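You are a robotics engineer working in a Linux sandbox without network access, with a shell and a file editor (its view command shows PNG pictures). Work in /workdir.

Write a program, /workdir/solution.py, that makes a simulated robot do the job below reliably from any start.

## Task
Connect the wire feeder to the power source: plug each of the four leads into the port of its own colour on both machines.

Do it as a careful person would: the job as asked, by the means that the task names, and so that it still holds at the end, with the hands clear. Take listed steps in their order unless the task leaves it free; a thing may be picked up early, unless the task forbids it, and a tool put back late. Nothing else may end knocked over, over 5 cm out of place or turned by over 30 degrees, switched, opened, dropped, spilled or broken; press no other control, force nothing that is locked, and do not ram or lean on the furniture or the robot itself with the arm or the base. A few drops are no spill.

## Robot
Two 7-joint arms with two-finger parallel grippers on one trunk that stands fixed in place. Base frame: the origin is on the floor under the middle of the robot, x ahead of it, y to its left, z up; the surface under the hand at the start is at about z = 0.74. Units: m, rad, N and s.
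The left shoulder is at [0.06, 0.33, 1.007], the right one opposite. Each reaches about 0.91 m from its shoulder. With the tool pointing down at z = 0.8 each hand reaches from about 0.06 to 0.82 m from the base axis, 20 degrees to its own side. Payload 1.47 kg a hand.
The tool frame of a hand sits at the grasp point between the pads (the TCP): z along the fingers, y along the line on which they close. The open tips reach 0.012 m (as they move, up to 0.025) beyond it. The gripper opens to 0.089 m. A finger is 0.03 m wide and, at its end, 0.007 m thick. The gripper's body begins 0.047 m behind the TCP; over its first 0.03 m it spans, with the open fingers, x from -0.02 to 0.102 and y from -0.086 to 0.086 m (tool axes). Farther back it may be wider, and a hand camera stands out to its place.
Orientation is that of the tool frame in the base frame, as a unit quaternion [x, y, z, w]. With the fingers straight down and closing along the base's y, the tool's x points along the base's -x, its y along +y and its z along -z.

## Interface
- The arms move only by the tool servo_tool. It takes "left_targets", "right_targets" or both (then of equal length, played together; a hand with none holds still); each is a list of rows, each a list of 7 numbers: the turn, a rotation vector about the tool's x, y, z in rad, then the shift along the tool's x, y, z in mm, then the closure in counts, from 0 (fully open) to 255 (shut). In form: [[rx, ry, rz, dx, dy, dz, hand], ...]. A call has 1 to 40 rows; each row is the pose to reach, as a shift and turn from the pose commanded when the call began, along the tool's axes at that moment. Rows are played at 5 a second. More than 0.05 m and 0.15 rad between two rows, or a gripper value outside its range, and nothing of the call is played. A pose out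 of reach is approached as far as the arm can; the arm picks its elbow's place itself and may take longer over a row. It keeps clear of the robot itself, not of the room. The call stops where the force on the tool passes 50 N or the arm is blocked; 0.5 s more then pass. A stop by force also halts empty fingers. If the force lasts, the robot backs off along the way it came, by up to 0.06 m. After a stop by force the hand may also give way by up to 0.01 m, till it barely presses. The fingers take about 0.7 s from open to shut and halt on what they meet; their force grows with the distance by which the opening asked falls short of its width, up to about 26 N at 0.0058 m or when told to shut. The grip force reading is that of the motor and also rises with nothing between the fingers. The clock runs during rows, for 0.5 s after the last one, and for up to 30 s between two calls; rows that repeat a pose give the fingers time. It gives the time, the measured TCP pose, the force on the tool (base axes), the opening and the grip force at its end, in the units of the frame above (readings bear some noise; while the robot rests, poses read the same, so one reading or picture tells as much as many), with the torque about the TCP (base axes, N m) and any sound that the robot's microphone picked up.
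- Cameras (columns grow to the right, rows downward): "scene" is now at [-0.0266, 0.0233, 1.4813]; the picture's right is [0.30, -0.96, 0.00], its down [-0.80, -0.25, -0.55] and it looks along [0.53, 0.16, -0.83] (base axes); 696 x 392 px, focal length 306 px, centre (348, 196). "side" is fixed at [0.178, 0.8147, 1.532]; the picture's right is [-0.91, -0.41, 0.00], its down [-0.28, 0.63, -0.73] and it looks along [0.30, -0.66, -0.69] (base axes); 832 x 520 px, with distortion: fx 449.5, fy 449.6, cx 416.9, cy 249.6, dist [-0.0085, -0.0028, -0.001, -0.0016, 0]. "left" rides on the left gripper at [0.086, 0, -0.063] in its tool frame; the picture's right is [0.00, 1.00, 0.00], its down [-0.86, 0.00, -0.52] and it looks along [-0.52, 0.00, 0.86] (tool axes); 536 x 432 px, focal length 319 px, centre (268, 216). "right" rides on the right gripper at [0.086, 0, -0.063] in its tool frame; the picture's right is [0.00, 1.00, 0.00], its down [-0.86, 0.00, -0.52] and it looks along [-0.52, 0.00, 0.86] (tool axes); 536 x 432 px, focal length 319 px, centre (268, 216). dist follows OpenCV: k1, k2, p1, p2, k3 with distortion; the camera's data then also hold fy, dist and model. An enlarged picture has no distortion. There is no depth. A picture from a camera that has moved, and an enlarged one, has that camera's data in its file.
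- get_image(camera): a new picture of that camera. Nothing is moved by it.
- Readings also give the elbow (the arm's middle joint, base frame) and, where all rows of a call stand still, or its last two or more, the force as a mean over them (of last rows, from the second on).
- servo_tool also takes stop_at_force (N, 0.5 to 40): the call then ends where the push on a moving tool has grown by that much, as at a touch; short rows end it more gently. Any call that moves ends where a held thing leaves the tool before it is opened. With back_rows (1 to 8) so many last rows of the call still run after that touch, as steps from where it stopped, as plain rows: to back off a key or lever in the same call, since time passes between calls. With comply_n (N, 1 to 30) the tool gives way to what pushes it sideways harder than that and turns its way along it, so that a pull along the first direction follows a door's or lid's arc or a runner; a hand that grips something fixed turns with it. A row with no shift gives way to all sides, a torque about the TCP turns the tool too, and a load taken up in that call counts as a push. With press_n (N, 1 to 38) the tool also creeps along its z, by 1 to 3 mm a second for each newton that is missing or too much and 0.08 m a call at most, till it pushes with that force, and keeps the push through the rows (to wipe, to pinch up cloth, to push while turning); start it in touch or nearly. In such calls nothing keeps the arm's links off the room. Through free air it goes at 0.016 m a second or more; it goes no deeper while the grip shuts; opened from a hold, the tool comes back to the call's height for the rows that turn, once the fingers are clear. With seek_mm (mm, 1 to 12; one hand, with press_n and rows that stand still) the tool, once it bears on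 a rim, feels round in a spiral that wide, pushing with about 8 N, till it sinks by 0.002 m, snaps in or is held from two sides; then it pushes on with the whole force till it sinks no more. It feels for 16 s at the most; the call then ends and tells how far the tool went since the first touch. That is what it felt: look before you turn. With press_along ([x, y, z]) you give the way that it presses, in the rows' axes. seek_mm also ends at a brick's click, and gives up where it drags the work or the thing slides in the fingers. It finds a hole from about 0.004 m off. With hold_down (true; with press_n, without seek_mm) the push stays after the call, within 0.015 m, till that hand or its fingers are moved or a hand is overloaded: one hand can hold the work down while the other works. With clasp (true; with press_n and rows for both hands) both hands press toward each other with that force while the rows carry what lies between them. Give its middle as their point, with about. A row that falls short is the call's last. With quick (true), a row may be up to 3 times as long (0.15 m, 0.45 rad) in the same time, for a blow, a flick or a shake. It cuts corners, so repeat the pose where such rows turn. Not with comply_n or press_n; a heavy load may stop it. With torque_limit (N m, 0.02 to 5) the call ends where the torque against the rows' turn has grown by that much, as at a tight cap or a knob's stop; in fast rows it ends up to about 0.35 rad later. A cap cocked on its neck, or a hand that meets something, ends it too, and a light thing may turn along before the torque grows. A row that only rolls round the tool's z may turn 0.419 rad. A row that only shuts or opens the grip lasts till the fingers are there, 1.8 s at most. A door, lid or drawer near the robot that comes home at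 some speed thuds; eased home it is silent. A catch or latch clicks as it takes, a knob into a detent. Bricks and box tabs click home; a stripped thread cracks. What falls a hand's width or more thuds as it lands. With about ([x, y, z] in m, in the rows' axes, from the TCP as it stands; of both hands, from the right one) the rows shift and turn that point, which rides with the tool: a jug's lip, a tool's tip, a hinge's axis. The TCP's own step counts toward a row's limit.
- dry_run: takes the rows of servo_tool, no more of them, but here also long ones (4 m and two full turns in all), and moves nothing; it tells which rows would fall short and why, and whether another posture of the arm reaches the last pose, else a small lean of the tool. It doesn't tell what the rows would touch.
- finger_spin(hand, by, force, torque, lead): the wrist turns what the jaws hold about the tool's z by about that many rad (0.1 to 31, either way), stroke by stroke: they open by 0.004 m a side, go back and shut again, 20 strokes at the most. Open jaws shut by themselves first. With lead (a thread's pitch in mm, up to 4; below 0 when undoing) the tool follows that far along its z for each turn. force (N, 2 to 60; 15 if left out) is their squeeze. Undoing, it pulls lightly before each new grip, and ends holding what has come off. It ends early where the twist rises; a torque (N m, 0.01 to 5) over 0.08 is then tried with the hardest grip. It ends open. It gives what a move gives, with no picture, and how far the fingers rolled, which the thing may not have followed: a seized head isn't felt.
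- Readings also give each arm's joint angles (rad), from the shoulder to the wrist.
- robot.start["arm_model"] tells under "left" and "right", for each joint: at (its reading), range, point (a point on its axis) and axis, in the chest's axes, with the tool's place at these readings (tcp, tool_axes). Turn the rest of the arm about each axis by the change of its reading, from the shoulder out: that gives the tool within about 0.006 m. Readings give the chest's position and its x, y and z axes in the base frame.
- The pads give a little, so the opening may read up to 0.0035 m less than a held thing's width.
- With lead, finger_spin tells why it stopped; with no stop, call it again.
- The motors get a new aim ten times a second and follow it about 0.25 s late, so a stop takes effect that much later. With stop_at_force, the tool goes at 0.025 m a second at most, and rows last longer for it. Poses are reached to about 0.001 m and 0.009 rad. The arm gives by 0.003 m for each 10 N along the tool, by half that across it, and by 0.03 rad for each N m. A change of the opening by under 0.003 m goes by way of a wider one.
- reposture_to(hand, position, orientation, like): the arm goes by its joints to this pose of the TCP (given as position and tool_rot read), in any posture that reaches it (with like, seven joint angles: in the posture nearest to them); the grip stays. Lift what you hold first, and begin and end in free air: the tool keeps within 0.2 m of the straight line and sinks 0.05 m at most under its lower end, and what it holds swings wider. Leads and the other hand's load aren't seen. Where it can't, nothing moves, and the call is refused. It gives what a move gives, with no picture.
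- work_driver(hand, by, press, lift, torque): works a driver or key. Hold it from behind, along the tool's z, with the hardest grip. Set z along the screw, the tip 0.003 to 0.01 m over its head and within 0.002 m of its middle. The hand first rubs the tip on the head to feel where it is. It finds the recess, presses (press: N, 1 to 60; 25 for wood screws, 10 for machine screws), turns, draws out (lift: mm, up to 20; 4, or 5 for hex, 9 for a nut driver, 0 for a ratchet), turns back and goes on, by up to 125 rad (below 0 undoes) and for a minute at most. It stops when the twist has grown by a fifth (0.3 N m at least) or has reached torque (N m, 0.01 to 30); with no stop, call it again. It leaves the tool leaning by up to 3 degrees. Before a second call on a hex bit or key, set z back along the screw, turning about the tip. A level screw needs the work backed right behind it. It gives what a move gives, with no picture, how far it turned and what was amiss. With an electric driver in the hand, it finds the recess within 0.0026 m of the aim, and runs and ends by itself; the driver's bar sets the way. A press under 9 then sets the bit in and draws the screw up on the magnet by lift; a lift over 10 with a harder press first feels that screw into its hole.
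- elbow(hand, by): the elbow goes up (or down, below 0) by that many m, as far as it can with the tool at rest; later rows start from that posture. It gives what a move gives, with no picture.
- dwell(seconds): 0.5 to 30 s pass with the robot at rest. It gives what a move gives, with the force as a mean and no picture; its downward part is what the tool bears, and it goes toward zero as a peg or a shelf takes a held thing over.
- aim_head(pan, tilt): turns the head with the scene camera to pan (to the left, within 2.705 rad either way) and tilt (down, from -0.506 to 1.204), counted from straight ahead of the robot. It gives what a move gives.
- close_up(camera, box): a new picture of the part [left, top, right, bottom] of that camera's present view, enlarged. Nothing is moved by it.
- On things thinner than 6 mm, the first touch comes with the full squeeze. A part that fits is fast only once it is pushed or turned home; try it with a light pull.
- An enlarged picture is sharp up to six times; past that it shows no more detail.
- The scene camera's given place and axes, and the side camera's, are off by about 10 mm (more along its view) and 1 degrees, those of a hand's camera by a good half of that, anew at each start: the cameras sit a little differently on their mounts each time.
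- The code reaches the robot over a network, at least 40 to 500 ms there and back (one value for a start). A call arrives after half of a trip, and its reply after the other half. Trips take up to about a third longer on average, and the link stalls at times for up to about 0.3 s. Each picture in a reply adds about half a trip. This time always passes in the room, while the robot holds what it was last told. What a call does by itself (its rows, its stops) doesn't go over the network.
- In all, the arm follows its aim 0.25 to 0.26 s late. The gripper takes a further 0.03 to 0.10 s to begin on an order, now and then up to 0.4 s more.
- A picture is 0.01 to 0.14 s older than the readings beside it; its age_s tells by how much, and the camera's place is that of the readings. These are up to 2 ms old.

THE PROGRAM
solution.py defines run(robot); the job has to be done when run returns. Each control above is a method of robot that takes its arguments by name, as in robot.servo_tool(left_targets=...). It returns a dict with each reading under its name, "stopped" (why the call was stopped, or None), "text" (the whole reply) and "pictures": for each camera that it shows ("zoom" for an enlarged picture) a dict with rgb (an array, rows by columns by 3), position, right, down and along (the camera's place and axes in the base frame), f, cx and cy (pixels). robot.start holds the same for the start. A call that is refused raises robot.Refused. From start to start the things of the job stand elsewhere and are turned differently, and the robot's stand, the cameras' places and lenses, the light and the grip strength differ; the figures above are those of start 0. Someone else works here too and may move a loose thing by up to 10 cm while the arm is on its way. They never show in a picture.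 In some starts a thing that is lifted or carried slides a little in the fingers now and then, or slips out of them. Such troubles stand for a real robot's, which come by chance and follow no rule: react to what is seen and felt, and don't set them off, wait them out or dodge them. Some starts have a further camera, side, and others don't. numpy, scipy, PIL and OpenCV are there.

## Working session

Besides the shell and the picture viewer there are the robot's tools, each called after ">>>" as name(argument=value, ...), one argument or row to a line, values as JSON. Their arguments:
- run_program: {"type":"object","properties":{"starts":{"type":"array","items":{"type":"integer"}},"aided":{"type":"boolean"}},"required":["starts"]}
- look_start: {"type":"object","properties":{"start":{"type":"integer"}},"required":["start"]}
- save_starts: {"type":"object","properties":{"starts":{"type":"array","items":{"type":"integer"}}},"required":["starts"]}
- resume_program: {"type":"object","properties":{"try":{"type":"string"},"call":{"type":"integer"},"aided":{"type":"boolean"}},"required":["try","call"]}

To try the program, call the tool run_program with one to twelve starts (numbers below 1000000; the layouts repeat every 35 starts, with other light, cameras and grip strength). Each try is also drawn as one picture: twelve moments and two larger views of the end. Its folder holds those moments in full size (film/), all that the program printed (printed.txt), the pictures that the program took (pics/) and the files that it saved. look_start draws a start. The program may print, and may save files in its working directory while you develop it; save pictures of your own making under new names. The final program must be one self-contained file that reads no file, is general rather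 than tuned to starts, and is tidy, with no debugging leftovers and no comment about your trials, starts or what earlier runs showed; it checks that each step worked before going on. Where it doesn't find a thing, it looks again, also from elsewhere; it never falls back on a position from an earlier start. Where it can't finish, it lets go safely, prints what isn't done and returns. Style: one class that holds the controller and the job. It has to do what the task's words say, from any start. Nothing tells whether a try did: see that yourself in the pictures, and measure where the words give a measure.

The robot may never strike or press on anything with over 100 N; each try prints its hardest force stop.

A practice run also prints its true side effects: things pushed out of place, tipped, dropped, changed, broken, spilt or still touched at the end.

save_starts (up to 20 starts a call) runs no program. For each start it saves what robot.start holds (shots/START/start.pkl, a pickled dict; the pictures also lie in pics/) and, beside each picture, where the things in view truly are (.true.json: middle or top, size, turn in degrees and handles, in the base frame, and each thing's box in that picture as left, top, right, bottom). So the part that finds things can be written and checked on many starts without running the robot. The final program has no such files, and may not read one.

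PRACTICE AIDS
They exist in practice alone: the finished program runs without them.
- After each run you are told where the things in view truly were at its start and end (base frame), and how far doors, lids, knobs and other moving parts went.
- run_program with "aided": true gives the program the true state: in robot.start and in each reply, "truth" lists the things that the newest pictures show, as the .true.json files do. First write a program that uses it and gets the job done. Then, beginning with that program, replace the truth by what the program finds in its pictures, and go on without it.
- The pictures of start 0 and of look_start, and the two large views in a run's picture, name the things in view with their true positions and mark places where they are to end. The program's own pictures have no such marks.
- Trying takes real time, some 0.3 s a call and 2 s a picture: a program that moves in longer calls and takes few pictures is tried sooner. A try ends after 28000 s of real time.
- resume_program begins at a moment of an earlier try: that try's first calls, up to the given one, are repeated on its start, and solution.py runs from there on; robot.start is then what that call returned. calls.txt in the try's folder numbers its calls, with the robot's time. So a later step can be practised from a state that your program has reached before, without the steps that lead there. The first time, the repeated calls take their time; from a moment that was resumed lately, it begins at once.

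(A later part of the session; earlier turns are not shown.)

```bash
cd /workdir && cat src/p3*.py src/p4*.py
```

```text
    # ------------------------------------------------------------------ machines

    @staticmethod
    def panel_axes(machine):
        """The way into a machine's ports, and the way to the left along its panel."""
        return heading(machine.yaw), heading(machine.yaw + np.pi / 2)

    def port(self, machine, colour):
        return machine.middle + self.panel_axes(machine)[1] * PORT_PITCH * (machine.order.index(colour) - 1.5)

    def rings(self, machine, middle, radii, count):
        """Points on circles in a panel, by direction and radius."""
        angles = np.linspace(0, 2 * np.pi, count, endpoint=False)
        spokes = np.outer(np.cos(angles), self.panel_axes(machine)[1]) + np.outer(np.sin(angles), UP)
        return middle + spokes[:, None, :] * np.asarray(radii)[None, :, None]

    def discs(self, view, colour):
        """Places at port height of the blobs that have a port's colour, size and shape."""
        mask = (self.tint(cv2.GaussianBlur(view.rgb, (0, 0), 0.7), colour) > 0.6).astype(np.uint8)
        places = []
        for outline in cv2.findContours(mask, cv2.RETR_EXTERNAL, cv2.CHAIN_APPROX_NONE)[0]:
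            middle, sides, _ = cv2.minAreaRect(outline)
            place = self.cast(view, np.array(middle), self.table + PORT_HEIGHT)
            diameter = 2 * PORT_RADIUS * view.f / ((place - view.place) @ view.axes[:, 2])
            if 0.6 < (max(sides) + 1) / diameter < 1.5 and (min(sides) + 1) / diameter > 0.25:
                places.append(place)
        return places

    def panels(self, view):
        """The machines whose whole row of ports a view shows, roughly placed."""
        bright, found = COLOURS[:3], []
        for places in itertools.product(*(self.discs(view, colour) for colour in bright)):
            places = np.array(places)
            first, last = places[np.argmin(places[:, 1])], places[np.argmax(places[:, 1])]
            if not 1.7 < np.linalg.norm(last - first) / PORT_PITCH < 3.3:
                continue
            left = unit(last - first)
            slots = np.rint((places - first) @ left / PORT_PITCH).astype(int)
            origins = places - np.outer(slots, left) * PORT_PITCH
            if len(set(slots)) < 3 or np.abs(origins - origins.mean(0)).max() > 0.008:
                continue
            rivals = []
            for spare in set(range(slots.max() - 3, 4)) - set(slots):
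                row = dict(zip([*slots, spare], COLOURS))
                machine = Record(middle=origins.mean(0) + left * PORT_PITCH * (min(row) + 1.5),
                                 yaw=np.arctan2(-left[0], left[1]), order=[row[slot] for slot in sorted(row)],
                                 plugged=set(), seated=set(), setbacks=Counter())
                black = self.spot_port(view, machine, "black", 0.012)
                if black is not None:
                    light = np.nan_to_num(self.sample(view, self.rings(machine, black, (0.01, 0.023), 24))).max(-1)
                    rivals.append((np.percentile(light[:, 1], 30) / (np.percentile(light[:, 0], 80) + 1), machine))
            contrast, machine = max(rivals, key=lambda rival: rival[0], default=(0.0, None))
            if contrast > 1.15:
                found.append(machine)
        return found

    def port_likeness(self, rgb, colour):
        """From 0 to 1, how much a patch of a panel looks like the disc of a port."""
        if colour != "black":
            return self.tint(rgb, colour)
        light = rgb.max(-1)
        return np.clip(1.6 - 1.8 * light / (np.nanpercentile(light, 75) + 1), 0, 1)

    def spot_port(self, view, machine, colour, reach):
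        """The point of a panel, within reach of where a port should be, that most looks like its middle."""
        cell, left = 0.001, self.panel_axes(machine)[1]
        border = int(1.3 * PORT_RADIUS / cell)
        steps = cell * np.arange(-border - int(reach / cell), border + int(reach / cell) + 1)
        grid = self.port(machine, colour) + steps[None, :, None] * left + steps[:, None, None] * UP
        patch = self.sample(view, grid)
        if np.isnan(patch).mean() > 0.4:
            return None
        radius = cell * np.hypot(*np.mgrid[-border:border + 1, -border:border + 1])
        disc, rim = radius < PORT_RADIUS, (radius >= PORT_RADIUS) & (radius < border * cell)
        match = cv2.matchTemplate(np.nan_to_num(self.port_likeness(patch, colour)).astype(np.float32),
                                  (disc / disc.sum() - rim / rim.sum()).astype(np.float32), cv2.TM_CCORR)
        row, column = np.unravel_index(match.argmax(), match.shape)
        return grid[row + border, column + border] if match.max() > 0.25 else None

    def sight_port(self, view, machine, colour, reach):
        """The pixel of a port's middle, from a fit to the edge of its disc; None if it isn't in plain view."""
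        middle = self.spot_port(view, machine, colour, reach)
        if middle is None:
            return None
        radii = PORT_RADIUS + np.linspace(-0.004, 0.004, 81)
        angles = np.linspace(0, 2 * np.pi, 72, endpoint=False)
        shape = np.column_stack([np.cos(angles), np.sin(angles), np.ones(72), np.cos(2 * angles), np.sin(2 * angles)])
        for _ in range(2):
            spokes = self.sample(view, self.rings(machine, middle, radii, 72))
            if np.isnan(spokes).any():
                return None
            inner, outer = spokes[:, :12].mean(1), spokes[:, -12:].mean(1)
            contrast = np.median(inner - outer, axis=0)
            strength = (inner - outer) @ contrast
            inside = (spokes - outer[:, None]) @ contrast / np.maximum(strength, 1.0)[:, None]
            edge = radii[0] + np.clip(2 * inside - 0.5, 0, 1).mean(1) * np.ptp(radii)
            plain = strength > 0.5 * contrast @ contrast
            good = plain
            for limit in (0.0015, 0.0008, 0.0005):
                if good.sum() < 50:
                    return None
                fit = np.linalg.lstsq(shape[good], edge[good], rcond=None)[0]
                good = plain & (np.abs(shape @ fit - edge) < limit)
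            middle = middle + fit[0] * self.panel_axes(machine)[1] + fit[1] * UP
        return self.project(view, middle)

    def port_sightings(self, view, afresh):
        """The ports that a view shows: found afresh, or looked up where the machines are thought to be."""
        sightings = []
        for shown in self.panels(view) if afresh else self.machines:
            machine = min(self.machines, key=lambda known: np.linalg.norm(known.middle - shown.middle))
            for colour in COLOURS:
                pixel = self.sight_port(view, shown, colour, 0.006)
                if pixel is not None:
                    sightings.append((view, machine, colour, pixel))
        return sightings

    def calibrate(self, views):
        """Fit the cameras' mounts, the machines' places and the table's height to the ports in the views.

        Gives for each hand how unsure the place of its camera still is, in m.
        """
        def misses(values):
            self.mount.update(zip(HANDS, values[:12].reshape(2, 6)))
            self.table = values[12]
            for machine, (x, y, yaw) in zip(self.machines, values[13:].reshape(2, 3)):
                machine.middle, machine.yaw = np.array([x, y, self.table + PORT_HEIGHT]), yaw
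            pixels = [(self.project(view, self.port(machine, colour)) - pixel) / 0.15
                      for view, machine, colour, pixel in sightings]
            return np.concatenate([*pixels, values[:12] / np.tile([0.02] * 3 + [0.04] * 3, 2),
                                   (values[12:] - guess[12:]) / 0.2])

        for afresh in (True, False):
            sightings = [sighting for view in views for sighting in self.port_sightings(view, afresh)]
            guess = np.concatenate([*(self.mount[hand] for hand in HANDS), [self.table],
                                    *([*machine.middle[:2], machine.yaw] for machine in self.machines)])
            fit = optimize.least_squares(misses, guess, x_scale=0.01, loss="soft_l1", f_scale=2.0)
            misses(fit.x)
        spread = np.sqrt(np.diag(np.linalg.pinv(fit.jac.T @ fit.jac)))
        self.log('calib', len(sightings), 'rms px', 0.15 * np.sqrt(np.mean(fit.fun[:2 * len(sightings)] ** 2)), 'x', fit.x, 'sd', spread)  # DEV
        return dict(zip(HANDS, (spread[:3].max(), spread[6:9].max())))

    def note_machines(self, view):
        """Take the rough places of the machines from a view. Tells whether both are known now."""
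        for shown in self.panels(view):
            known = [machine for machine in self.machines if np.linalg.norm(machine.middle - shown.middle) < 0.15]
            if not known and len(self.machines) < 2:
                self.machines.append(shown)
            elif known and known[0].order == shown.order:
                known[0].middle, known[0].yaw = shown.middle, shown.yaw
        self.machines.sort(key=lambda machine: -machine.middle[1])
        return len(self.machines) == 2

    def find_machines(self):
        """Find both machines with the head's camera: first ahead, then farther round."""
        height, width = self.robot.start["pictures"]["scene"]["rgb"].shape[:2]
        for pan, tilt in ((0.1, 0.85), (0.5, 0.85), (-0.35, 0.85), (0.1, 0.55), (0.1, 1.15)):
            self.take(self.robot.aim_head(pan=pan, tilt=tilt))
            for margin in (0.27, 0.15):
                box = np.array([margin, margin, 1 - margin, 1 - margin]) * [width, height, width, height]
                if self.note_machines(self.look("scene", box)):
                    return True
        return False

    @staticmethod
    def viewpoint(target, axes, distance, above=0.0):
        """The pose with these axes whose camera sees a target at a distance, an angle above its middle."""
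        ray = np.array([-np.sin(CAMERA_TILT - above), 0.0, np.cos(CAMERA_TILT - above)])
        return target - axes @ (CAMERA_PLACE + distance * ray), axes

    def tour(self, hand, machine):
        """Views of a machine's panel from several sides, as far as the hand gets there."""
        views = []
        for yaw, lean, roll, distance, above in STATIONS:
            axes = hand_axes(machine.yaw + HANDS[hand] * yaw, lean, HANDS[hand] * roll)
            pose = self.viewpoint(machine.middle, axes, distance, above)
            if self.path_clearance([self.aim[hand], pose], WIDE) > 0.04 and self.reaches(hand, pose):
                if self.move(hand, pose, rest=3):
                    views.append(self.look(hand))
                    self.note_machines(views[-1])
            else: self.log('station skipped', hand, yaw, lean, self.path_clearance([self.aim[hand], pose], WIDE))  # DEV
        self.withdraw(hand, self.park_pose(hand))
        return views

    def measure_machines(self):
        """Find the machines, and calibrate both hand cameras on their ports. Tells whether that worked."""
        views = [self.view(hand, self.robot.start["pictures"][hand]) for hand in HANDS]
        for hand in HANDS:
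            self.withdraw(hand, self.park_pose(hand))
        if not self.find_machines():
            return False
        for view in views:
            self.note_machines(view)
        unsure = list(HANDS)
        for machines in (self.machines[:], self.machines[::-1], self.machines[:]):
            for hand, machine in zip(HANDS, machines):
                if hand in unsure:
                    views += self.tour(hand, machine)
            spread = self.calibrate(views)
            unsure = [hand for hand in HANDS if spread[hand] > 0.0004]
            if not unsure:
                break
        return max(spread.values()) < 0.0015

    # ----------------------------------------------------------------- clearance

    @staticmethod
    @functools.lru_cache
    def hand_points(opening):
        """Points on the outline of a hand and its wrist, in tool axes."""
        half = opening / 2
        boxes = [((-0.016, 0.016), half + 0.007, (0.0, 0.025)), ((-0.016, 0.016), half + 0.02, (-0.03, 0.015)),
                 ((-0.008, 0.008), 0.055 + 0.7 * half, (-0.07, -0.04)), ((-0.024, 0.024), 0.052, (-0.1, -0.047)),
                 ((-0.04, 0.04), 0.052, (-0.19, -0.1)), ((-0.058, 0.0), 0.018, (-0.123, -0.084)),
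                 ((0.07, 0.112), 0.02, (-0.105, -0.075)), ((0.07, 0.102), 0.02, (-0.075, -0.062))]
        points = [point for x, y, z in boxes
                  for point in itertools.product(np.linspace(*x, 3), (-y, 0.0, y), np.linspace(*z, 4))]
        points += [(radius * np.cos(angle), radius * np.sin(angle), z) for angle in np.arange(16) * np.pi / 8
                   for radius, z in ((0.06, -0.2), (0.075, -0.23), (0.08, -0.26), (0.075, -0.3))]
        return np.array(points)

    def machine_distance(self, points):
        """How far points are from the machines and the plugs in their ports; below 0 inside of them."""
        distances = []
        for machine in self.machines:
            local = (points - machine.middle) @ np.column_stack([*self.panel_axes(machine), UP])
            half = np.array([MACHINE_DEPTH / 2, MACHINE_HALF_WIDTH, MACHINE_HEIGHT])
            beyond = np.abs(local - [MACHINE_DEPTH / 2 - 0.003, 0.0, -PORT_HEIGHT]) - half
            distances.append(np.linalg.norm(np.maximum(beyond, 0), axis=-1) + np.minimum(beyond.max(-1), 0))
            for colour in machine.plugged:
                out, aside, over = np.moveaxis(local, -1, 0)
                aside = aside - PORT_PITCH * (machine.order.index(colour) - 1.5)
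                distances.append(np.linalg.norm([np.maximum(-out - 0.035, 0), aside, over], axis=0) - 0.012)
        return np.min(distances, axis=0)

    def path_clearance(self, path, opening, *load):
        """How near a hand, with the points of its load, comes to the machines along a path."""
        outline = np.vstack([self.hand_points(opening), *load])
        poses = [path[0], *self.subdivide(path, 0.015, 0.08)]
        return self.machine_distance(np.array([place + outline @ axes.T for place, axes in poses])).min()
```

```bash
cd /workdir && cat src/p5*.py
```

```text
    # --------------------------------------------------------------------- leads

    def without_fingers(self, view):
        """A hand camera's picture with NaN where its own fingers are."""
        place, axes = view.tool
        half = view.opening / 2
        tip = np.interp(view.opening, (0.03, 0.06, WIDE), (0.026, 0.023, 0.014))
        corners = np.array([(x, half + y, tip - z) for x in (-0.017, 0.017)
                            for y, z in ((-0.001, 0.0), (0.009, 0.0), (0.016, 0.01), (0.035, 0.06), (-0.001, 0.06))])
        image = view.rgb.copy()
        for side in (1, -1):
            pixels = self.project(view, place + (corners * (1, side, 1)) @ axes.T)
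            cv2.fillConvexPoly(image, cv2.convexHull(np.rint(pixels).astype(np.int32)), (np.nan,) * 3)
        return image

    def screens(self):
        """The corners of the bodies that hide the table: the machines and the plugs in their ports."""
        for machine in self.machines:
            frame = np.array([*self.panel_axes(machine), UP])
            width = MACHINE_HALF_WIDTH + 0.003
            yield machine.middle + np.array(list(itertools.product(
                (-0.006, MACHINE_DEPTH), (-width, width), (-PORT_HEIGHT, MACHINE_HEIGHT - PORT_HEIGHT)))) @ frame
            for colour in machine.plugged:
                yield self.port(machine, colour) + np.array(list(itertools.product(
                    (-2 * BARREL_HALF, 0.0), (-0.01, 0.01), (-0.01, 0.01)))) @ frame

    def chart(self, views, middle, extent, cell):
        """A map of the table from hand views: how much each cell looks like each lead, and where it is bare."""
        origin = middle[:2] - extent
        x, y = np.meshgrid(*(origin[k] + cell * np.arange(int(2 * extent[k] / cell)) for k in (0, 1)), indexing="ij")
        level = self.table + 0.0075
        grid = np.dstack([x, y, np.full_like(x, level)])
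        layers = np.zeros((5, *x.shape), np.float32)
        nearest = np.full(x.shape, np.inf)
        for view in views:
            eye = self.eye(view)[0]
            rgb = self.sample(view, grid, self.without_fingers(view))
            for corners in self.screens():
                drop = np.maximum(eye[2] - corners[:, 2:], 0.02)
                shadow = eye[:2] + (corners[:, :2] - eye[:2]) * (eye[2] - level) / drop
                outline = cv2.convexHull(np.rint((shadow - origin) / cell).astype(np.int32)[:, ::-1].copy())
                cv2.fillConvexPoly(rgb, outline, (np.nan,) * 3)
            rgb = cv2.GaussianBlur(rgb, (3, 3), 0.6)
            distance = np.where(np.isnan(rgb[..., 0]), np.inf, np.linalg.norm(grid - eye, axis=-1) / view.f)
            better = distance < nearest
            layers[:, better] = self.sort_colours(np.nan_to_num(rgb), cell)[:, better]
            nearest = np.minimum(nearest, distance)
        bare = cv2.medianBlur(layers[4].astype(np.uint8), 5)
        broad = cv2.findNonZero(cv2.morphologyEx(bare, cv2.MORPH_OPEN, np.ones((int(0.025 / cell),) * 2, np.uint8)))
        if broad is not None:
            corners = np.vstack([self.table_outline, origin + cell * cv2.convexHull(broad).reshape(-1, 2)[:, ::-1]])
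            self.table_outline = cv2.convexHull(corners.astype(np.float32)).reshape(-1, 2)
        top = np.zeros_like(bare)
        if len(self.table_outline):
            cv2.fillConvexPoly(top, np.rint((self.table_outline - origin) / cell).astype(np.int32)[:, ::-1].copy(), 1)
        layers = top * ndimage.grey_closing(layers, (1, *[int(0.0035 / cell) | 1] * 2))
        return Record(origin=origin, cell=cell, like=dict(zip(COLOURS, layers)), lead=layers[:4].max(0),
                      bare=(bare * top).astype(np.float32))

    def sort_colours(self, rgb, cell):
        """A layer for each lead's colour and one for bare wood, from a picture of the table from above."""
        wood = self.is_wood(rgb, 1.0) & (rgb[..., 0] > 30)
        if not wood.any():
            return np.zeros((5, *wood.shape))
        typical = np.median(rgb[wood], axis=0)
        weight = (wood & (rgb[..., 0] > 0.55 * typical[0])).astype(np.float32)[..., None]
        window = (int(0.06 / cell),) * 2
        local = (cv2.blur(rgb * weight, window) + 0.02 * typical) / (cv2.blur(weight, window)[..., None] + 0.02)
        rgb = rgb * WOOD / local
        tints = [self.tint(rgb, colour) for colour in COLOURS[:3]]
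        tinted = np.max(tints, axis=0)
        warmth = np.maximum(rgb[..., 0] - 0.6 * rgb[..., 2], 0.3 * rgb.max(-1)) / (WOOD[0] - 0.6 * WOOD[2])
        fringe = ndimage.maximum_filter(tints[2], int(0.004 / cell) | 1)
        black = np.clip(0.5 + (0.48 - warmth) / 0.3, 0, 1) * np.clip(1.5 - 3 * np.maximum(tinted, 0.6 * fringe), 0, 1)
        return np.array([*tints, black, self.is_wood(rgb, 1.3) & (np.maximum(tinted, black) < 0.5)])

    @staticmethod
    def read(chart, layer, points):
        cells = np.moveaxis((points[..., :2] - chart.origin) / chart.cell, -1, 0)
        return ndimage.map_coordinates(layer, cells, order=1)

    @staticmethod
    def spread(place, yaw, along, across):
        """A grid of points on the table, at distances along and across a heading from a place."""
        return (place[:2] + np.asarray(along)[:, None, None] * heading(yaw)[:2]
                + np.asarray(across)[None, :, None] * heading(yaw + np.pi / 2)[:2])

    def fit_plug(self, chart, colour, place):
        """The plug that best explains the chart near a place, with a score of how well it does."""
        radius, layer = BARREL_RADIUS[colour], chart.like[colour]
        along, across = np.arange(-0.0215, 0.022, 0.001), np.arange(-radius - 0.0045, radius + 0.005, 0.001)
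        u, v = np.abs(along)[:, None], np.abs(across)[None, :]
        barrel, flanks = (u < BARREL_HALF) & (v < radius), (u < BARREL_HALF) & (v > radius)
        shoulders = (u > BARREL_HALF) & (v > 0.6 * radius)
        weights = (1.0 * barrel - 0.7 * flanks - 0.7 * shoulders) / barrel.sum()

        def misfit(pose):
            return -np.sum(weights * self.read(chart, layer, self.spread(pose[:2] / 1000, pose[2] / 20, along, across)))

        guess = min((np.array([*(1000 * (place + shift * heading(yaw)[:2])), 20 * yaw])
                     for yaw in np.arange(12) * np.pi / 12 for shift in (-0.006, 0.0, 0.006)), key=misfit)
        fit = optimize.minimize(misfit, guess, method="Nelder-Mead", options={
            "initial_simplex": np.vstack([guess, guess + 2 * np.eye(3)]), "xatol": 0.05, "fatol": 1e-3})
        place, yaw = fit.x[:2] / 1000, fit.x[2] / 20

        def trace(layer, way, distances, width):
            points = self.spread(place, way, distances, np.linspace(-width, width, 7))
            return self.read(chart, layer, points).max(1).mean()

        tails = [trace(layer, way, -np.linspace(0.029, 0.042, 8), 0.005) for way in (yaw, yaw + np.pi)]
        pins = [trace(chart.like["yellow"], way, np.linspace(0.019, 0.025, 5), 0.002) for way in (yaw, yaw + np.pi)]
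        end = int(np.argmax(np.array(tails) + 0.7 * np.array(pins)))
        patch = self.read(chart, layer, self.spread(place, yaw, along, across))
        ends = max(patch[shoulders & (side * along[:, None] > 0.018) & (v < radius)].mean() for side in (1, -1))
        fullness = min(patch[barrel & (side * across > 0.45 * radius) & (half * along[:, None] > 0)].mean()
                       for side in (1, -1) for half in (1, -1))
        return Record(colour=colour, place=np.append(place, self.table + radius), yaw=wrap(yaw + np.pi * end),
                      parts=np.round([-fit.fun, fullness, ends, tails[end], tails[1 - end], pins[end], pins[1 - end]], 2),  # DEV
                      score=0.5 * (fullness - fit.fun) + 0.3 * (min(tails[end], 0.8) - 0.8) - 0.5 * max(ends - 0.3, 0))

    def find_plugs(self, chart, colour):
        """The loose plugs of a colour that a chart shows, the surest first."""
        layer = chart.like[colour]
        blob = (cv2.GaussianBlur(layer, (0, 0), 0.65 * BARREL_RADIUS[colour] / chart.cell)
                - 0.6 * ndimage.uniform_filter(layer, int(0.05 / chart.cell)))
        peaks = np.argwhere((blob == ndimage.maximum_filter(blob, int(0.02 / chart.cell))) & (blob > 0.45))
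        plugs = []
        for peak in sorted(peaks, key=lambda peak: -blob[tuple(peak)])[:14]:
            place = chart.origin + peak * chart.cell
            around = self.spread(place, 0.0, *[np.linspace(-0.03, 0.03, 9)] * 2)
            if self.read(chart, chart.bare, around).mean() > 0.2:
                plugs.append(self.fit_plug(chart, colour, place))
        self.cands = plugs  # DEV
        kept = []
        for plug in sorted(plugs, key=lambda plug: -plug.score):
            if plug.score > 0.55 and all(np.linalg.norm(plug.place - other.place) > 0.02 for other in kept):
                kept.append(plug)
        return kept

    def follow_cable(self, chart, plug):
        """Points along a plug's cable as (distance from the plug, place, heading toward the plug)."""
        place, yaw, missed, points = plug.place - FERRULE_END * heading(plug.yaw), plug.yaw, 0, []
        bends = np.linspace(-0.6, 0.6, 25)
        for length in np.arange(FERRULE_END + 0.01, 0.26, 0.01):
            fits = np.array([self.read(chart, chart.like[plug.colour], self.spread(
                place, yaw + bend, np.linspace(-0.016, -0.006, 5), np.linspace(-0.005, 0.005, 9))).mean(0)
                @ np.hanning(11)[1:-1] / 5 for bend in bends])
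            best = np.argmax(fits - 0.15 * bends ** 2)
            missed = 0 if fits[best] > 0.35 else missed + 1
            if missed > 4:
                break
            yaw += 0.0 if missed else bends[best]
            place = place - 0.01 * heading(yaw)
            if not missed:
                points.append((length, place, yaw))
        return points


    def table_margin(self, place):
        """How far a place is inside the table's edge."""
        return cv2.pointPolygonTest(self.table_outline, (float(place[0]), float(place[1])), True)

    def guess_plug(self, chart, colour, other_end):
        """Where a hidden plug should be: just past the piece of its cable that is farthest from the other end."""
        cable = chart.like[colour] > 0.6
        wood_around = ndimage.uniform_filter(chart.bare, int(0.025 / chart.cell)) > 0.5
        pieces, count = ndimage.label(cable & wood_around, np.ones((3, 3)))
        long = np.bincount(pieces.ravel()) * chart.cell ** 2 > 0.025 * 2 * CABLE_RADIUS[colour]
        points = chart.origin + chart.cell * np.argwhere(long[pieces] & (pieces > 0))
        points = points[np.linalg.norm(points - other_end[:2], axis=1) < CABLE_LENGTH + 0.06]
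        if not len(points):
            return None
        end = points[np.argmax(np.linalg.norm(points - other_end[:2], axis=1))]
        piece = points[np.linalg.norm(points - end, axis=1) < 0.03]
        way = np.linalg.svd(piece - piece.mean(0), full_matrices=False)[2][0]
        way = way * (1 if way @ (end - piece.mean(0)) > 0 else -1)
        return Record(colour=colour, yaw=np.arctan2(way[1], way[0]), score=0.0,
                      place=np.append(piece.mean(0) + (0.015 + FERRULE_END) * way, self.table + BARREL_RADIUS[colour]))

    @staticmethod
    def plug_edges(colour, with_pin):
        """Points on the edges of a plug seen from the side: along it, across it, toward the eye, and 1 on its rims."""
        pin, barrel = PIN_RADIUS[colour], BARREL_RADIUS[colour]
        flanks = [((0.005, barrel), (0.012, barrel)), ((-0.017, 0.645 * barrel), (-0.024, 0.52 * barrel))]
        rims = [(BARREL_HALF, 0.93 * barrel, 17), (-BARREL_HALF, 0.97 * barrel, 17), (-FERRULE_END, 0.5 * barrel, 9)]
        if with_pin:
            flanks.append(((BARREL_HALF + 0.004, pin), (PIN_TIP - 0.002, pin)))
            rims.append((PIN_TIP, 0.6 * pin, 7))
        points = [(along, side * radius, 0.0, 0) for flank in flanks
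                  for along, radius in np.linspace(*flank, 8) for side in (1, -1)]
        points += [(along, radius * part, radius * np.sqrt(1 - part ** 2), 1) for along, radius, count in rims
                   for part in np.linspace(-0.92, 0.92, count)]
        return np.array(points).T

    def fit_outline(self, view, colour, middle, way, ranges, with_pin=True):
        """Fit a plug that points up the picture to the edges in a close view.

        It is sought over ranges along it, across it and toward the eye (mm) and of its pitch (degrees).
        Gives its middle, the way that it points, and from 0 to 1 how clear its edges are.
        """
        across = unit(np.cross(self.eye(view)[0] - middle, way))
        frame = np.array([way, across, np.cross(way, across)])
        along, aside, near, rim = self.plug_edges(colour, with_pin)

        def edge_maps(blur):
            image = np.log(cv2.GaussianBlur(view.rgb, (0, 0), blur) + 25)
            slopes = blur * np.linalg.norm(np.gradient(image, axis=(1, 0)), axis=-1)
            return slopes / (slopes + 0.1)

        def misfit(poses, edges):
            pitch, slew = np.radians(poses[..., 3:4]), np.radians(poses[..., 4:5])
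            local = np.stack([along * np.cos(pitch) - near * np.sin(pitch), aside + along * slew,
                              along * np.sin(pitch) + near * np.cos(pitch)], axis=-1)
            column, row = np.moveaxis(self.project(view, middle + (local + poses[..., None, :3] / 1000) @ frame), -1, 0)
            return -ndimage.map_coordinates(edges, [np.broadcast_to(rim, row.shape), row, column], order=1).mean(-1)

        def refine(pose, edges):
            simplex = np.vstack([pose, pose + np.diag([0.3, 0.2, 1.0, 3.0, 0.4])])
            return optimize.minimize(misfit, pose, args=(edges,), method="Nelder-Mead",
                                     options={"initial_simplex": simplex, "xatol": 0.05, "fatol": 1e-4}).x

        coarse, fine = edge_maps(2.5), edge_maps(1.0)
        guesses = np.array(list(itertools.product(*ranges, (0.0,))))
        guesses = guesses[np.argsort(misfit(guesses, coarse))[:12:3]]
        pose = min((refine(refine(guess, coarse), fine) for guess in guesses), key=lambda pose: misfit(pose, fine))
        pitch = np.radians(pose[3])
        self.log('   outline', colour, np.round(pose, 1), round(-misfit(pose, fine), 2))  # DEV
        return middle + pose[:3] @ frame / 1000, np.cos(pitch) * way + np.sin(pitch) * frame[2], -misfit(pose, fine)
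```

```bash
cd /workdir && cat src/p6*.py
```

```text
    # ------------------------------------------------------------------ planning

    @property
    def middle(self):
        return np.mean([machine.middle for machine in self.machines], axis=0)

    def survey_pose(self, hand, back=0.13, aside=0.28, height=0.44):
        axes = hand_axes(0.0, 0.26)
        eye = np.array([self.middle[0] - back, self.middle[1] + aside * HANDS[hand], self.table + height])
        return eye - axes @ CAMERA_PLACE, axes

    def stand_by(self, *viewpoint):
        """Bring both hands high over the table, the lower one first."""
        for hand in sorted(HANDS, key=lambda hand: self.aim[hand][0][2]):
            pose = self.survey_pose(hand, *viewpoint)
            if max(self.apart(pose, self.aim[hand])) > 0.01:
                self.withdraw(hand, pose)

    def survey(self, *viewpoint):
        """A chart of the table in front of the machines."""
        self.stand_by(*viewpoint)
        views = [self.look(hand) for hand in HANDS]
        self.keep('survey', views)  # DEV
        return self.chart(views, self.middle - (0.15, 0.0, 0.0), np.array([0.36, 0.72]), 0.00125)

    def errands(self, chart, guessing):
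        """Each loose plug in a chart with the machine that it goes to, in the order in which to take them."""
        errands = []
        for colour in COLOURS:
            waiting = [machine for machine in self.machines if colour not in machine.plugged]
            plugs = self.find_plugs(chart, colour)[:len(waiting)] if waiting else []
            if guessing and len(plugs) < len(waiting):
                ends = [self.port(machine, colour) for machine in self.machines if colour in machine.plugged]
                guess = self.guess_plug(chart, colour, [*ends, *(plug.place for plug in plugs), self.middle][0])
                plugs += [guess] if guess else []
            pairings = [list(zip(plugs, machines)) for machines in itertools.permutations(waiting)]
            errands += min(pairings, key=lambda pairs: sum(
                np.sum((plug.place - self.port(machine, colour)) ** 2) for plug, machine in pairs))

        def rank(errand):
            plug, machine = errand
            begun = any(plug.colour in each.plugged for each in self.machines)
            crowded = self.plug_grasp(chart, plug, LEANS[0]).clutter > 0
            far_end = plug.place - CABLE_LENGTH * heading(plug.yaw)
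            port = self.port(machine, plug.colour)
            shoved_off = not begun and self.table_margin(port + CABLE_LENGTH * unit(far_end - port)) < 0.04
            return (self.machine_distance(plug.place) - 0.15 * begun + 0.1 * crowded + 0.3 * shoved_off
                    + 0.3 * max(0.7 - plug.score, 0) + 0.05 * max(machine.setbacks[plug.colour] - 1, 0))

        return sorted(errands, key=rank)

    def grasp(self, chart, spot, radius, yaw, lean, roll=0.0):
        """A grasp of a round thing on the table, with the fingertips' lowest corner beside a spot on it.

        Its clutter is the area, in square mm, of the leads that lie where the fingers would come down.
        """
        axes, opening = hand_axes(yaw, lean, roll), 2 * (radius + PLAY)
        tips = np.array([(x, y * (opening / 2 + 0.007), HEEL[2]) for x in (HEEL[0], -HEEL[0]) for y in (1, -1)])
        place = np.append(spot[:2], 0.0) - axes @ (HEEL * (np.clip(lean / 0.5, -1, 1), 0, 1))
        place[2] = self.table + 0.001 - (tips @ axes[2]).min()
        along = np.arange(-0.017, 0.011 if lean > 0.6 else 0.02, 0.001)
        across = np.arange(radius + 0.003, radius + PLAY + 0.0095, 0.001)
        flanks = self.read(chart, chart.lead, self.spread(spot, yaw, along, np.concatenate([across, -across])))
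        return Record(pose=(place, axes), spot=spot, opening=opening, radius=radius, yaw=yaw, lean=lean,
                      hover=(place + 0.045 * UP - 0.03 * np.sin(lean) * heading(yaw), axes),
                      clutter=max(np.sum(flanks > 0.6) - 12, 0))

    def plug_grasp(self, chart, plug, lean):
        """The leaning grasp that leaves a plug's nose free, and how the plug then sits in the hand."""
        heel = plug.place + heading(plug.yaw) * (BARREL_HALF - FREE_NOSE + 2 * HEEL[0] * np.cos(lean))
        grasp = self.grasp(chart, heel, BARREL_RADIUS[plug.colour], plug.yaw, lean)
        grasp.held = Record(colour=plug.colour, lean=lean,
                            tip=grasp.pose[1].T @ (plug.place + PIN_TIP * heading(plug.yaw) - grasp.pose[0]))
        return grasp

    def port_pose(self, machine, held, gap, lift=0.0):
        """The tool's pose that has the tip of the held plug's pin a gap in front of its port."""
        axes = hand_axes(machine.yaw, held.lean)
        return self.port(machine, held.colour) - gap * heading(machine.yaw) + lift * UP - axes @ held.tip, axes

    def approach_path(self, hand, hover):
        """From high up to a pose, turning on the way and coming down on it from above."""
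        return [(np.append(hover[0][:2], max(hover[0][2], self.table + height)), hover[1])
                for height in (next((height for height in (0.12, 0.2) if self.path_clearance(
                    [self.aim[hand], (np.append(hover[0][:2], self.table + height), hover[1])], WIDE) > 0.02), 0.31), 0.0)]

    def carry_path(self, start, machine, held):
        """From the table to before a port, clear of the machines and over the plugs in them; else None."""
        lifted = (start[0] + 0.06 * UP, start[1])
        stage = self.port_pose(machine, held, STAGE_GAP, 0.025)
        halfway = self.subdivide([lifted, stage], 0.501 * self.apart(lifted, stage)[0], np.pi)[0]
        for detour in (0.0, 0.04, 0.08, 0.13, 0.18):
            path = [lifted, (halfway[0] + 0.01 * UP - detour * heading(machine.yaw), halfway[1]), stage]
            if self.path_clearance(path, 0.018, held.tip) > 0.012:
                return path
        return None

    def hands_for(self, places):
        """The hands in the order in which to try them, each after the other one has made room for it."""
        side = np.mean([place[1] for place in places]) - self.middle[1] / 2
        for hand, other in sorted(itertools.permutations(HANDS), key=lambda pair: -HANDS[pair[0]] * side):
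            if min(HANDS[hand] * (place[1] - self.aim[other][0][1]) for place in places) < 0.27:
                self.withdraw(other, self.park_pose(other))
            yield hand

    def plug_plans(self, chart, plug, machine, margin=0.012):
        """Grasps from which a plug can go straight to its port, each with the poses that follow."""
        for lean in LEANS:
            grasp = self.plug_grasp(chart, plug, lean)
            if self.path_clearance([grasp.hover, grasp.pose], grasp.opening) > margin:
                path = self.carry_path(grasp.pose, machine, grasp.held)
                if path is not None:
                    yield grasp, [grasp.pose, *path, self.port_pose(machine, grasp.held, -PIN_LENGTH)]

    def shift_grasps(self, chart, plug):
        """Steep grasps of a plug or of its cable that keep clear of the machines, the best first."""
        spots = [(0.0, plug.place, plug.yaw, BARREL_RADIUS[plug.colour])] if plug.score else []
        spots += [(*point, CABLE_RADIUS[plug.colour]) for point in self.follow_cable(chart, plug)[1:]]
        grasps = []
        for (length, spot, yaw, radius), turn, lean, roll in itertools.product(
                spots, (0.0, np.pi), (0.0, 0.3, -0.3), (0.0, 0.2, -0.2)):
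            if abs(wrap(yaw + turn)) < 2.2:
                grasp = self.grasp(chart, spot, radius, wrap(yaw + turn), lean, roll)
                cost = (length + 0.04 * (length > 0) + 0.005 * grasp.clutter + 0.05 * abs(lean)
                        + 0.5 * abs(roll) + 0.01 * abs(grasp.yaw))
                grasps.append((cost, (length // 0.025, turn), grasp))
        offered = set()
        for _, stretch, grasp in sorted(grasps, key=lambda each: each[0]):
            if stretch not in offered and self.path_clearance([grasp.hover, grasp.pose], grasp.opening) > 0.008:
                offered.add(stretch)
                yield grasp

    def resting_places(self, chart, plug, machine):
        """Places on bare table from where a plug could go straight to its port, the nearest first."""
        own = ndimage.maximum_filter(chart.like[plug.colour], int(0.012 / chart.cell)) > 0.5
        others = np.max([layer for colour, layer in chart.like.items() if colour != plug.colour], axis=0) > 0.7
        room = chart.cell * ndimage.distance_transform_edt((chart.bare > 0) | (own & ~others))
        anchors = [self.port(each, plug.colour) - 0.06 * heading(each.yaw)
                   for each in self.machines if plug.colour in each.plugged]
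        cable = self.follow_cable(chart, plug)
        root = (cable[-1][1] if len(cable) > 10 else plug.place - 0.2 * heading(plug.yaw))[:2]
        steps = np.arange(-0.3, 0.301, 0.015)
        places = self.spread(plug.place, 0.0, steps, steps).reshape(-1, 2)
        travel = np.linalg.norm(places - plug.place[:2], axis=1)
        choices = []
        for yaw in np.arange(-1.75, 1.76, 0.25):
            way = heading(yaw)[:2]
            space = np.min([self.read(chart, room, places + along * way) for along in (-0.02, 0.0, 0.02)], axis=0)
            fits = (space > 0.02) & (travel > (0.03 if plug.score else 0.08)) & (places[:, 0] > 0.28)
            for anchor in anchors:
                fits &= np.linalg.norm(places - 0.04 * way - anchor[:2], axis=1) < CABLE_LENGTH - 0.08
            bend = np.abs(wrap(np.arctan2(*(places - root).T[::-1]) - yaw))
            cost = (travel + 0.07 * bend + 0.02 * abs(wrap(yaw - plug.yaw)) + 0.02 * abs(yaw)
                    + 4 * np.maximum(0.04 - space, 0) + 0.3 * np.linalg.norm(places - machine.middle[:2], axis=1))
            choices += [(cost[k], places[k], yaw) for k in np.flatnonzero(fits)]
        offered = []
        for _, place, yaw in sorted(choices, key=lambda choice: choice[0]):
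            rest = Record(colour=plug.colour, place=np.append(place, plug.place[2]), yaw=yaw)
            if (self.machine_distance(rest.place) > 0.08 and all(np.linalg.norm(place - old) > 0.04 for old in offered)
                    and any(self.plug_plans(chart, rest, machine, 0.04))):
                offered.append(place)
                yield rest
```

```bash
cd /workdir && cat src/p7*.py
```

```text
    # ------------------------------------------------------------------ handling

    def holding(self, hand, radius):
        return max(2 * radius - 0.0045, 0.0015) < self.readings[hand + "_grip_width"] < 2 * radius + 0.003

    def come_over(self, hand, grasp):
        """Bring a hand over a grasp, and chart what lies under it; None if it didn't get there."""
        self.opening[hand] = grasp.opening
        near = self.apart(self.aim[hand], grasp.hover)[0] < 0.13
        if not self.move(hand, *([grasp.hover] if near else self.approach_path(hand, grasp.hover)), rest=3):
            return None
        views = [self.look(hand)]
        self.keep('hover', views)  # DEV
        return self.chart(views, grasp.pose[0], np.array([0.15, 0.15]), 0.0006)

    def close_on(self, hand, grasp):
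        """Lower the open fingers round a thing and shut them. Where they don't hold it then, they leave it again."""
        place, axes = grasp.pose
        if self.move(hand, (place + 0.03 * UP, axes), (place + 0.016 * UP, axes), step=0.005, rest=0, stop_at_force=8):
            if self.move(hand, grasp.pose, step=0.002, stop_at_force=5):
                self.settle(hand, grasp.pose)
            else:
                self.move(hand, self.shifted(hand, 0.001 * UP))
        if self.pose(hand)[0][2] - place[2] < 0.012:
            self.set_opening(hand, 0.0)
            if self.holding(hand, grasp.radius):
                return True
        self.log('NO GRIP')  # DEV
        self.let_go(hand, 0.04 * UP)
        return False

    def let_go(self, hand, shift):
        """Open the fingers just clear of what they hold, and take the hand away."""
        if not self.opening[hand]:
            self.set_opening(hand, max(self.readings[hand + "_grip_width"], 0.012) + 2.5 * PLAY)
        self.move(hand, self.shifted(hand, shift), step=0.012, rest=0)

    def put_down(self, hand, pose):
        """Lay what a hand holds on the table, with the tool at this pose, and leave it there."""
        if self.move(hand, (pose[0] + 0.05 * UP, pose[1]), (pose[0] + 0.02 * UP, pose[1]), step=0.02, turn=0.1, rest=0):
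            self.move(hand, (pose[0] + 0.001 * UP, pose[1]), step=0.003, stop_at_force=4)
            self.let_go(hand, 0.04 * UP)
        else:
            self.give_up_hold(hand)

    def give_up_hold(self, hand):
        """Empty a hand where it is: away from the panels, and not before what it holds is down."""
        nearest = min(self.machines, key=lambda machine: np.linalg.norm(machine.middle - self.aim[hand][0]))
        back = max(0.04 - self.path_clearance([self.aim[hand]], 0.018), 0.0)
        self.move(hand, self.shifted(hand, -back * heading(nearest.yaw)), step=0.008, rest=0)
        if not self.opening[hand] and self.readings[hand + "_grip_width"] > 0.002:
            place, axes = self.aim[hand]
            height = (place[2] + self.hand_points(0.018) @ axes[2]).min() - self.table
            self.move(hand, self.shifted(hand, (0.002 - height) * UP), step=0.004, stop_at_force=4)
        self.let_go(hand, 0.04 * UP)

    def measure_hold(self, view, held):
        """See how a plug sits in the fingers. Tells whether it can be put into a port like that."""
        if not self.holding(view.camera, BARREL_RADIUS[held.colour]):
            return False
        place, axes = view.tool
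        tip, way = place + axes @ held.tip, axes @ heading(0.0, held.lean)
        close = self.zoom(view, [tip, tip - (PIN_TIP + FERRULE_END) * way], 0.01)
        middle, way, clearness = self.fit_outline(close, held.colour, tip - PIN_TIP * way, way, (
            np.arange(-10, 8.1, 0.5), (-0.6, 0.0, 0.6), np.arange(-6, 8.1, 2), np.arange(-36, 37, 6)))
        tip, way = (middle + PIN_TIP * way - place) @ axes * (1, 0, 1), way @ axes
        lean = np.arctan2(way[2], way[0])
        if clearness > 0.4:
            held.tip, held.lean = tip, np.clip(lean, *PORT_LEANS)
        nose = (tip - HEEL * (-1, 0, 1)) @ heading(0.0, held.lean) - PIN_LENGTH
        self.inhand(close, held, nose, lean)  # DEV
        return clearness > 0.4 and abs(lean - held.lean) < 0.12 and nose > 0.0

    def pick_plug(self, hand, plug, grasp, patience):
        """Look at a plug from close by, following it if it has moved, and take it. Gives the grasp, or None."""
        for _ in range(3):
            chart = self.come_over(hand, grasp)
            shown = self.find_plugs(chart, plug.colour) if chart else []
            if not shown:
                self.log('not seen from hover')  # DEV
                return None
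            plug = min(shown, key=lambda each: np.linalg.norm(each.place - plug.place))
            planned, grasp = grasp, self.plug_grasp(chart, plug, grasp.lean)
            self.log('hover', plug.colour, plug.place, plug.yaw, plug.parts, 'clutter', grasp.clutter, 'moved', *self.apart(planned.pose, grasp.pose))  # DEV
            distance, angle = self.apart(planned.pose, grasp.pose)
            if angle > 1.0 or self.path_clearance([self.aim[hand], grasp.hover, grasp.pose], grasp.opening) < 0.006:
                return None
            if distance < 0.015 and angle < 0.25:
                if grasp.clutter > patience or not self.close_on(hand, grasp):
                    return None
                if self.measure_hold(self.look(hand), grasp.held):
                    return grasp
                self.let_go(hand, 0.04 * UP)
                return None
            if not self.reaches(hand, grasp.hover, grasp.pose):
                return None
        return None

    def depth(self, hand, machine, held):
        """How far the tip of the held plug's pin is behind the panel."""
        place, axes = self.pose(hand)
        return (place + axes @ held.tip - machine.middle) @ heading(machine.yaw)

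    def push_home(self, hand, machine, held, seek):
        """Ease the pin into its hole, feeling for that if need be, and push. Tells whether the plug is fast."""
        inward, earlier = heading(machine.yaw), len(self.sounds)

        def latched():
            return self.sounds[earlier:][-1:] == ["snap"]

        def push(force):
            stroke = PIN_LENGTH - self.depth(hand, machine, held) + 0.002 + 0.0008 * force
            self.move(hand, self.shifted(hand, stroke * inward), step=0.0012, stop_at_force=force)
            self.log('push', force, 'depth', self.depth(hand, machine, held), latched())  # DEV

        push(6)
        if not latched() and self.depth(hand, machine, held) < ENTERED:
            self.move(hand, self.aim[hand], rest=4, press_n=20, seek_mm=seek,
                      press_along=(inward @ self.aim[hand][1]).tolist())
            self.log('SEEK depth', self.depth(hand, machine, held), latched())  # DEV
        for force in (16, 23, 30):
            if (latched() or not self.holding(hand, BARREL_RADIUS[held.colour])
                    or not ENTERED < self.depth(hand, machine, held) < PIN_LENGTH + 0.003):
                break
            push(force)
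        if not latched() or not self.holding(hand, BARREL_RADIUS[held.colour]):
            return latched()
        seated = self.depth(hand, machine, held)
        self.move(hand, self.shifted(hand, -0.007 * inward), step=0.0007, stop_at_force=4)
        self.log('pull came', seated - self.depth(hand, machine, held), bool(self.readings['stopped']))  # DEV
        return latched() and seated - self.depth(hand, machine, held) < 0.003

    def insert(self, hand, machine, held):
        """From before the port, check port and plug and push the plug home. Tells whether it is fast."""
        for seek in (4, 7, 10):
            view = self.look(hand)
            if not self.measure_hold(view, held) or not self.port_is_there(view, machine, held.colour):
                return False
            path = [self.port_pose(machine, held, gap) for gap in (0.014, 0.004, -PIN_LENGTH)]
            if not self.reaches(hand, *path):
                return False
            if self.move(hand, *path[:2], step=0.008, turn=0.05, stop_at_force=8):
                self.settle(hand, path[1])
                if self.push_home(hand, machine, held, seek):
                    return True
            if not self.back_out(hand, machine, held):
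                return False
        return False

    def back_out(self, hand, machine, held):
        """Draw a plug that isn't fast straight out, to where it is checked. Tells whether it is still in the hand."""
        if self.move(hand, self.shifted(hand, -(self.depth(hand, machine, held) + 0.025) * heading(machine.yaw)),
                     step=0.004, rest=3):
            self.aim[hand] = self.pose(hand)
            self.move(hand, self.port_pose(machine, held, STAGE_GAP, 0.025), step=0.012, rest=3)
        return self.holding(hand, BARREL_RADIUS[held.colour])

    def port_is_there(self, view, machine, colour):
        """Whether a view shows a port's disc where it was measured; where not, the machines are measured anew."""
        shown = self.spot_port(view, machine, colour, 0.012)
        self.log('port seen off', None if shown is None else 1000 * (shown - self.port(machine, colour)))  # DEV
        self.measured = shown is not None and np.linalg.norm(shown - self.port(machine, colour)) < 0.005
        return self.measured

    def leave_plug(self, hand, machine, colour):
        machine.plugged.add(colour)
        self.let_go(hand, 0.045 * UP - 0.025 * heading(machine.yaw))

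    def deliver(self, hand, plug, machine, grasp):
        """Take a plug from the table to its port, or back to the table if it doesn't go in."""
        grasp = self.pick_plug(hand, plug, grasp, 25 + 40 * machine.setbacks[plug.colour])
        if grasp is None:
            return
        path = self.carry_path(self.aim[hand], machine, grasp.held)
        if path is None or not self.move(hand, *path, step=0.02, turn=0.1, rest=3):
            self.give_up_hold(hand)
        elif self.insert(hand, machine, grasp.held):
            self.leave_plug(hand, machine, plug.colour)
        elif self.holding(hand, grasp.radius) and self.move(hand, *path[::-1], step=0.02, turn=0.1, rest=0):
            self.put_down(hand, grasp.pose)
        else:
            self.give_up_hold(hand)

    def plug_in(self, chart, plug, machine):
        """Plug in a loose plug if a hand can take it as it lies. Tells whether that was tried."""
        patience = 10 * machine.setbacks[plug.colour]
        plans = [plan for plan in self.plug_plans(chart, plug, machine) if plug.score and plan[0].clutter <= patience]
        self.log('plans', len(plans), 'clutter', self.plug_grasp(chart, plug, LEANS[0]).clutter)  # DEV
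        for hand in self.hands_for([plug.place, self.port(machine, plug.colour)]) if plans else ():
            for grasp, path in plans:
                if self.reaches(hand, *self.approach_path(hand, grasp.hover), *path):
                    self.log('deliver', hand, plug.colour, 'lean', grasp.lean)  # DEV
                    self.deliver(hand, plug, machine, grasp)
                    return True
        return False

    def shift(self, hand, colour, grasp, goal):
        """Carry a lead by a grasp to a goal, if it still lies there."""
        chart = self.come_over(hand, grasp)
        points = self.spread(grasp.spot, grasp.yaw, np.linspace(-0.01, 0.01, 5), np.linspace(-0.004, 0.004, 5))
        if chart is None or self.read(chart, chart.like[colour], points).max(1).mean() < 0.4:
            self.log('lead not at the spot')  # DEV
            return
        if self.close_on(hand, grasp):
            if self.move(hand, self.shifted(hand, 0.04 * UP), step=0.015, rest=0):
                self.put_down(hand, goal)
            else:
                self.give_up_hold(hand)

    def lay_out(self, chart, plug, machine):
        """Move a plug that lies badly to a better place, by itself or by its cable. Tells whether that was tried."""
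        rests = list(itertools.islice(self.resting_places(chart, plug, machine), 4))
        grasps = list(itertools.islice(self.shift_grasps(chart, plug), 12))
        turn = machine.setbacks[plug.colour] // 3
        rests, grasps = (each[turn % max(len(each), 1):] + each[:turn % max(len(each), 1)] for each in (rests, grasps))
        self.log('rests', len(rests), 'grasps', len(grasps))  # DEV
        for hand in self.hands_for([plug.place, rests[0].place, grasps[0].spot]) if rests and grasps else ():
            for grasp, rest in itertools.product(grasps, rests):
                swing = Rotation.from_euler("z", wrap(rest.yaw - plug.yaw)).as_matrix()
                goal = (rest.place + swing @ (grasp.pose[0] - plug.place), swing @ grasp.pose[1])
                path = [grasp.pose, (grasp.pose[0] + 0.04 * UP, grasp.pose[1]), (goal[0] + 0.05 * UP, goal[1]), goal]
                if (self.table_margin(goal[0]) > 0.03 and self.path_clearance(path, grasp.opening) > 0.006
                        and self.reaches(hand, *self.approach_path(hand, grasp.hover), *path)):
                    self.log('lay out', hand, plug.colour, plug.place[:2], round(np.degrees(plug.yaw)), 'to', rest.place[:2], round(np.degrees(rest.yaw)), 'spot', grasp.spot[:2], 'r', grasp.radius, 'lean', grasp.lean, 'clutter', grasp.clutter)  # DEV
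                    self.shift(hand, plug.colour, grasp, goal)
                    return True
        return False

    # ---------------------------------------------------------------- inspection

    def plug_gap(self, view, machine, colour):
        """How far the plug in a port stands out from its seat; None if no plug of its colour is in it."""
        inward, port = heading(machine.yaw), self.port(machine, colour)
        close = self.zoom(view, [port, port - (PIN_TIP + FERRULE_END) * inward], 0.012)
        middle, _, clearness = self.fit_outline(close, colour, port - BARREL_HALF * inward, inward, (
            np.arange(-13, 1.1, 0.25), (-0.6, 0.0, 0.6), (0.0,), (0.0,)), with_pin=False)
        ray = unit(middle - self.eye(close)[0])
        gap = np.linalg.lstsq(np.column_stack([inward, ray]), port - middle, rcond=None)[0][0] - BARREL_HALF
        across = unit(np.cross(ray, inward))
        barrel = self.sample(close, middle + np.linspace(-0.012, 0.0, 9)[:, None, None] * inward
                             + np.linspace(-0.005, 0.005, 9)[None, :, None] * across)
        plain = ~self.is_wood(barrel, 1.0) & (np.max([self.tint(barrel, each) for each in COLOURS[:3]], axis=0) < 0.5)
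        coloured = np.mean(plain if colour == "black" else self.tint(barrel, colour) > 0.5)
        self.keep('port', [close], colour=colour, machine=machine)  # DEV
        self.log('PORT', colour, 'gap', round(1000 * gap, 1), 'clear', round(clearness, 2), 'coloured', round(coloured, 2))  # DEV
        return gap if clearness > 0.35 and coloured > 0.6 and gap < PIN_LENGTH else None

    def inspect(self, machine):
        """Look down on a machine's ports. Gives the gap of each plug in them, or None if no hand gets there."""
        target = machine.middle - 0.025 * heading(machine.yaw)
        for hand in self.hands_for([machine.middle]):
            for lean, distance in ((0.75, 0.27), (0.6, 0.3), (0.9, 0.25)):
                pose = self.viewpoint(target, hand_axes(machine.yaw, lean), distance, 0.25 + CAMERA_TILT - lean)
                path = self.approach_path(hand, pose)
                if (self.path_clearance([self.aim[hand], *path], WIDE) > 0.015 and self.reaches(hand, *path)
                        and self.move(hand, *path, rest=3)):
                    view = self.look(hand)
                    gaps = {colour: self.plug_gap(view, machine, colour) for colour in COLOURS}
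                    self.withdraw(hand, self.survey_pose(hand))
                    return {colour: gap for colour, gap in gaps.items() if gap is not None}
        return None

    def reseat(self, machine, colour, gap):
        """Take a plug that stands loose in its port, and push it home."""
        lean, radius = LEANS[0], BARREL_RADIUS[colour]
        over_heel = heading(0.0, lean - np.pi / 2)
        held = Record(colour=colour, lean=lean, tip=HEEL + radius * over_heel + heading(0.0, lean) * (
            PIN_LENGTH + FREE_NOSE - 2 * HEEL[0] * np.cos(lean)))
        grasp = Record(pose=self.port_pose(machine, held, gap - PIN_LENGTH), radius=radius)
        hover = self.port_pose(machine, held, gap + 0.01, 0.05)
        for hand in self.hands_for([self.port(machine, colour)]):
            path = [*self.approach_path(hand, self.port_pose(machine, held, 0.06, 0.06)), hover]
            if self.reaches(hand, *path, grasp.pose):
                self.opening[hand] = 2 * (radius + PLAY)
                if self.move(hand, *path) and self.close_on(hand, grasp):
                    if (self.push_home(hand, machine, held, 4)
                            or self.back_out(hand, machine, held) and self.insert(hand, machine, held)):
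                        self.leave_plug(hand, machine, colour)
                    else:
                        machine.plugged.discard(colour)
                        self.give_up_hold(hand)
                self.withdraw(hand, self.survey_pose(hand))
                return
```

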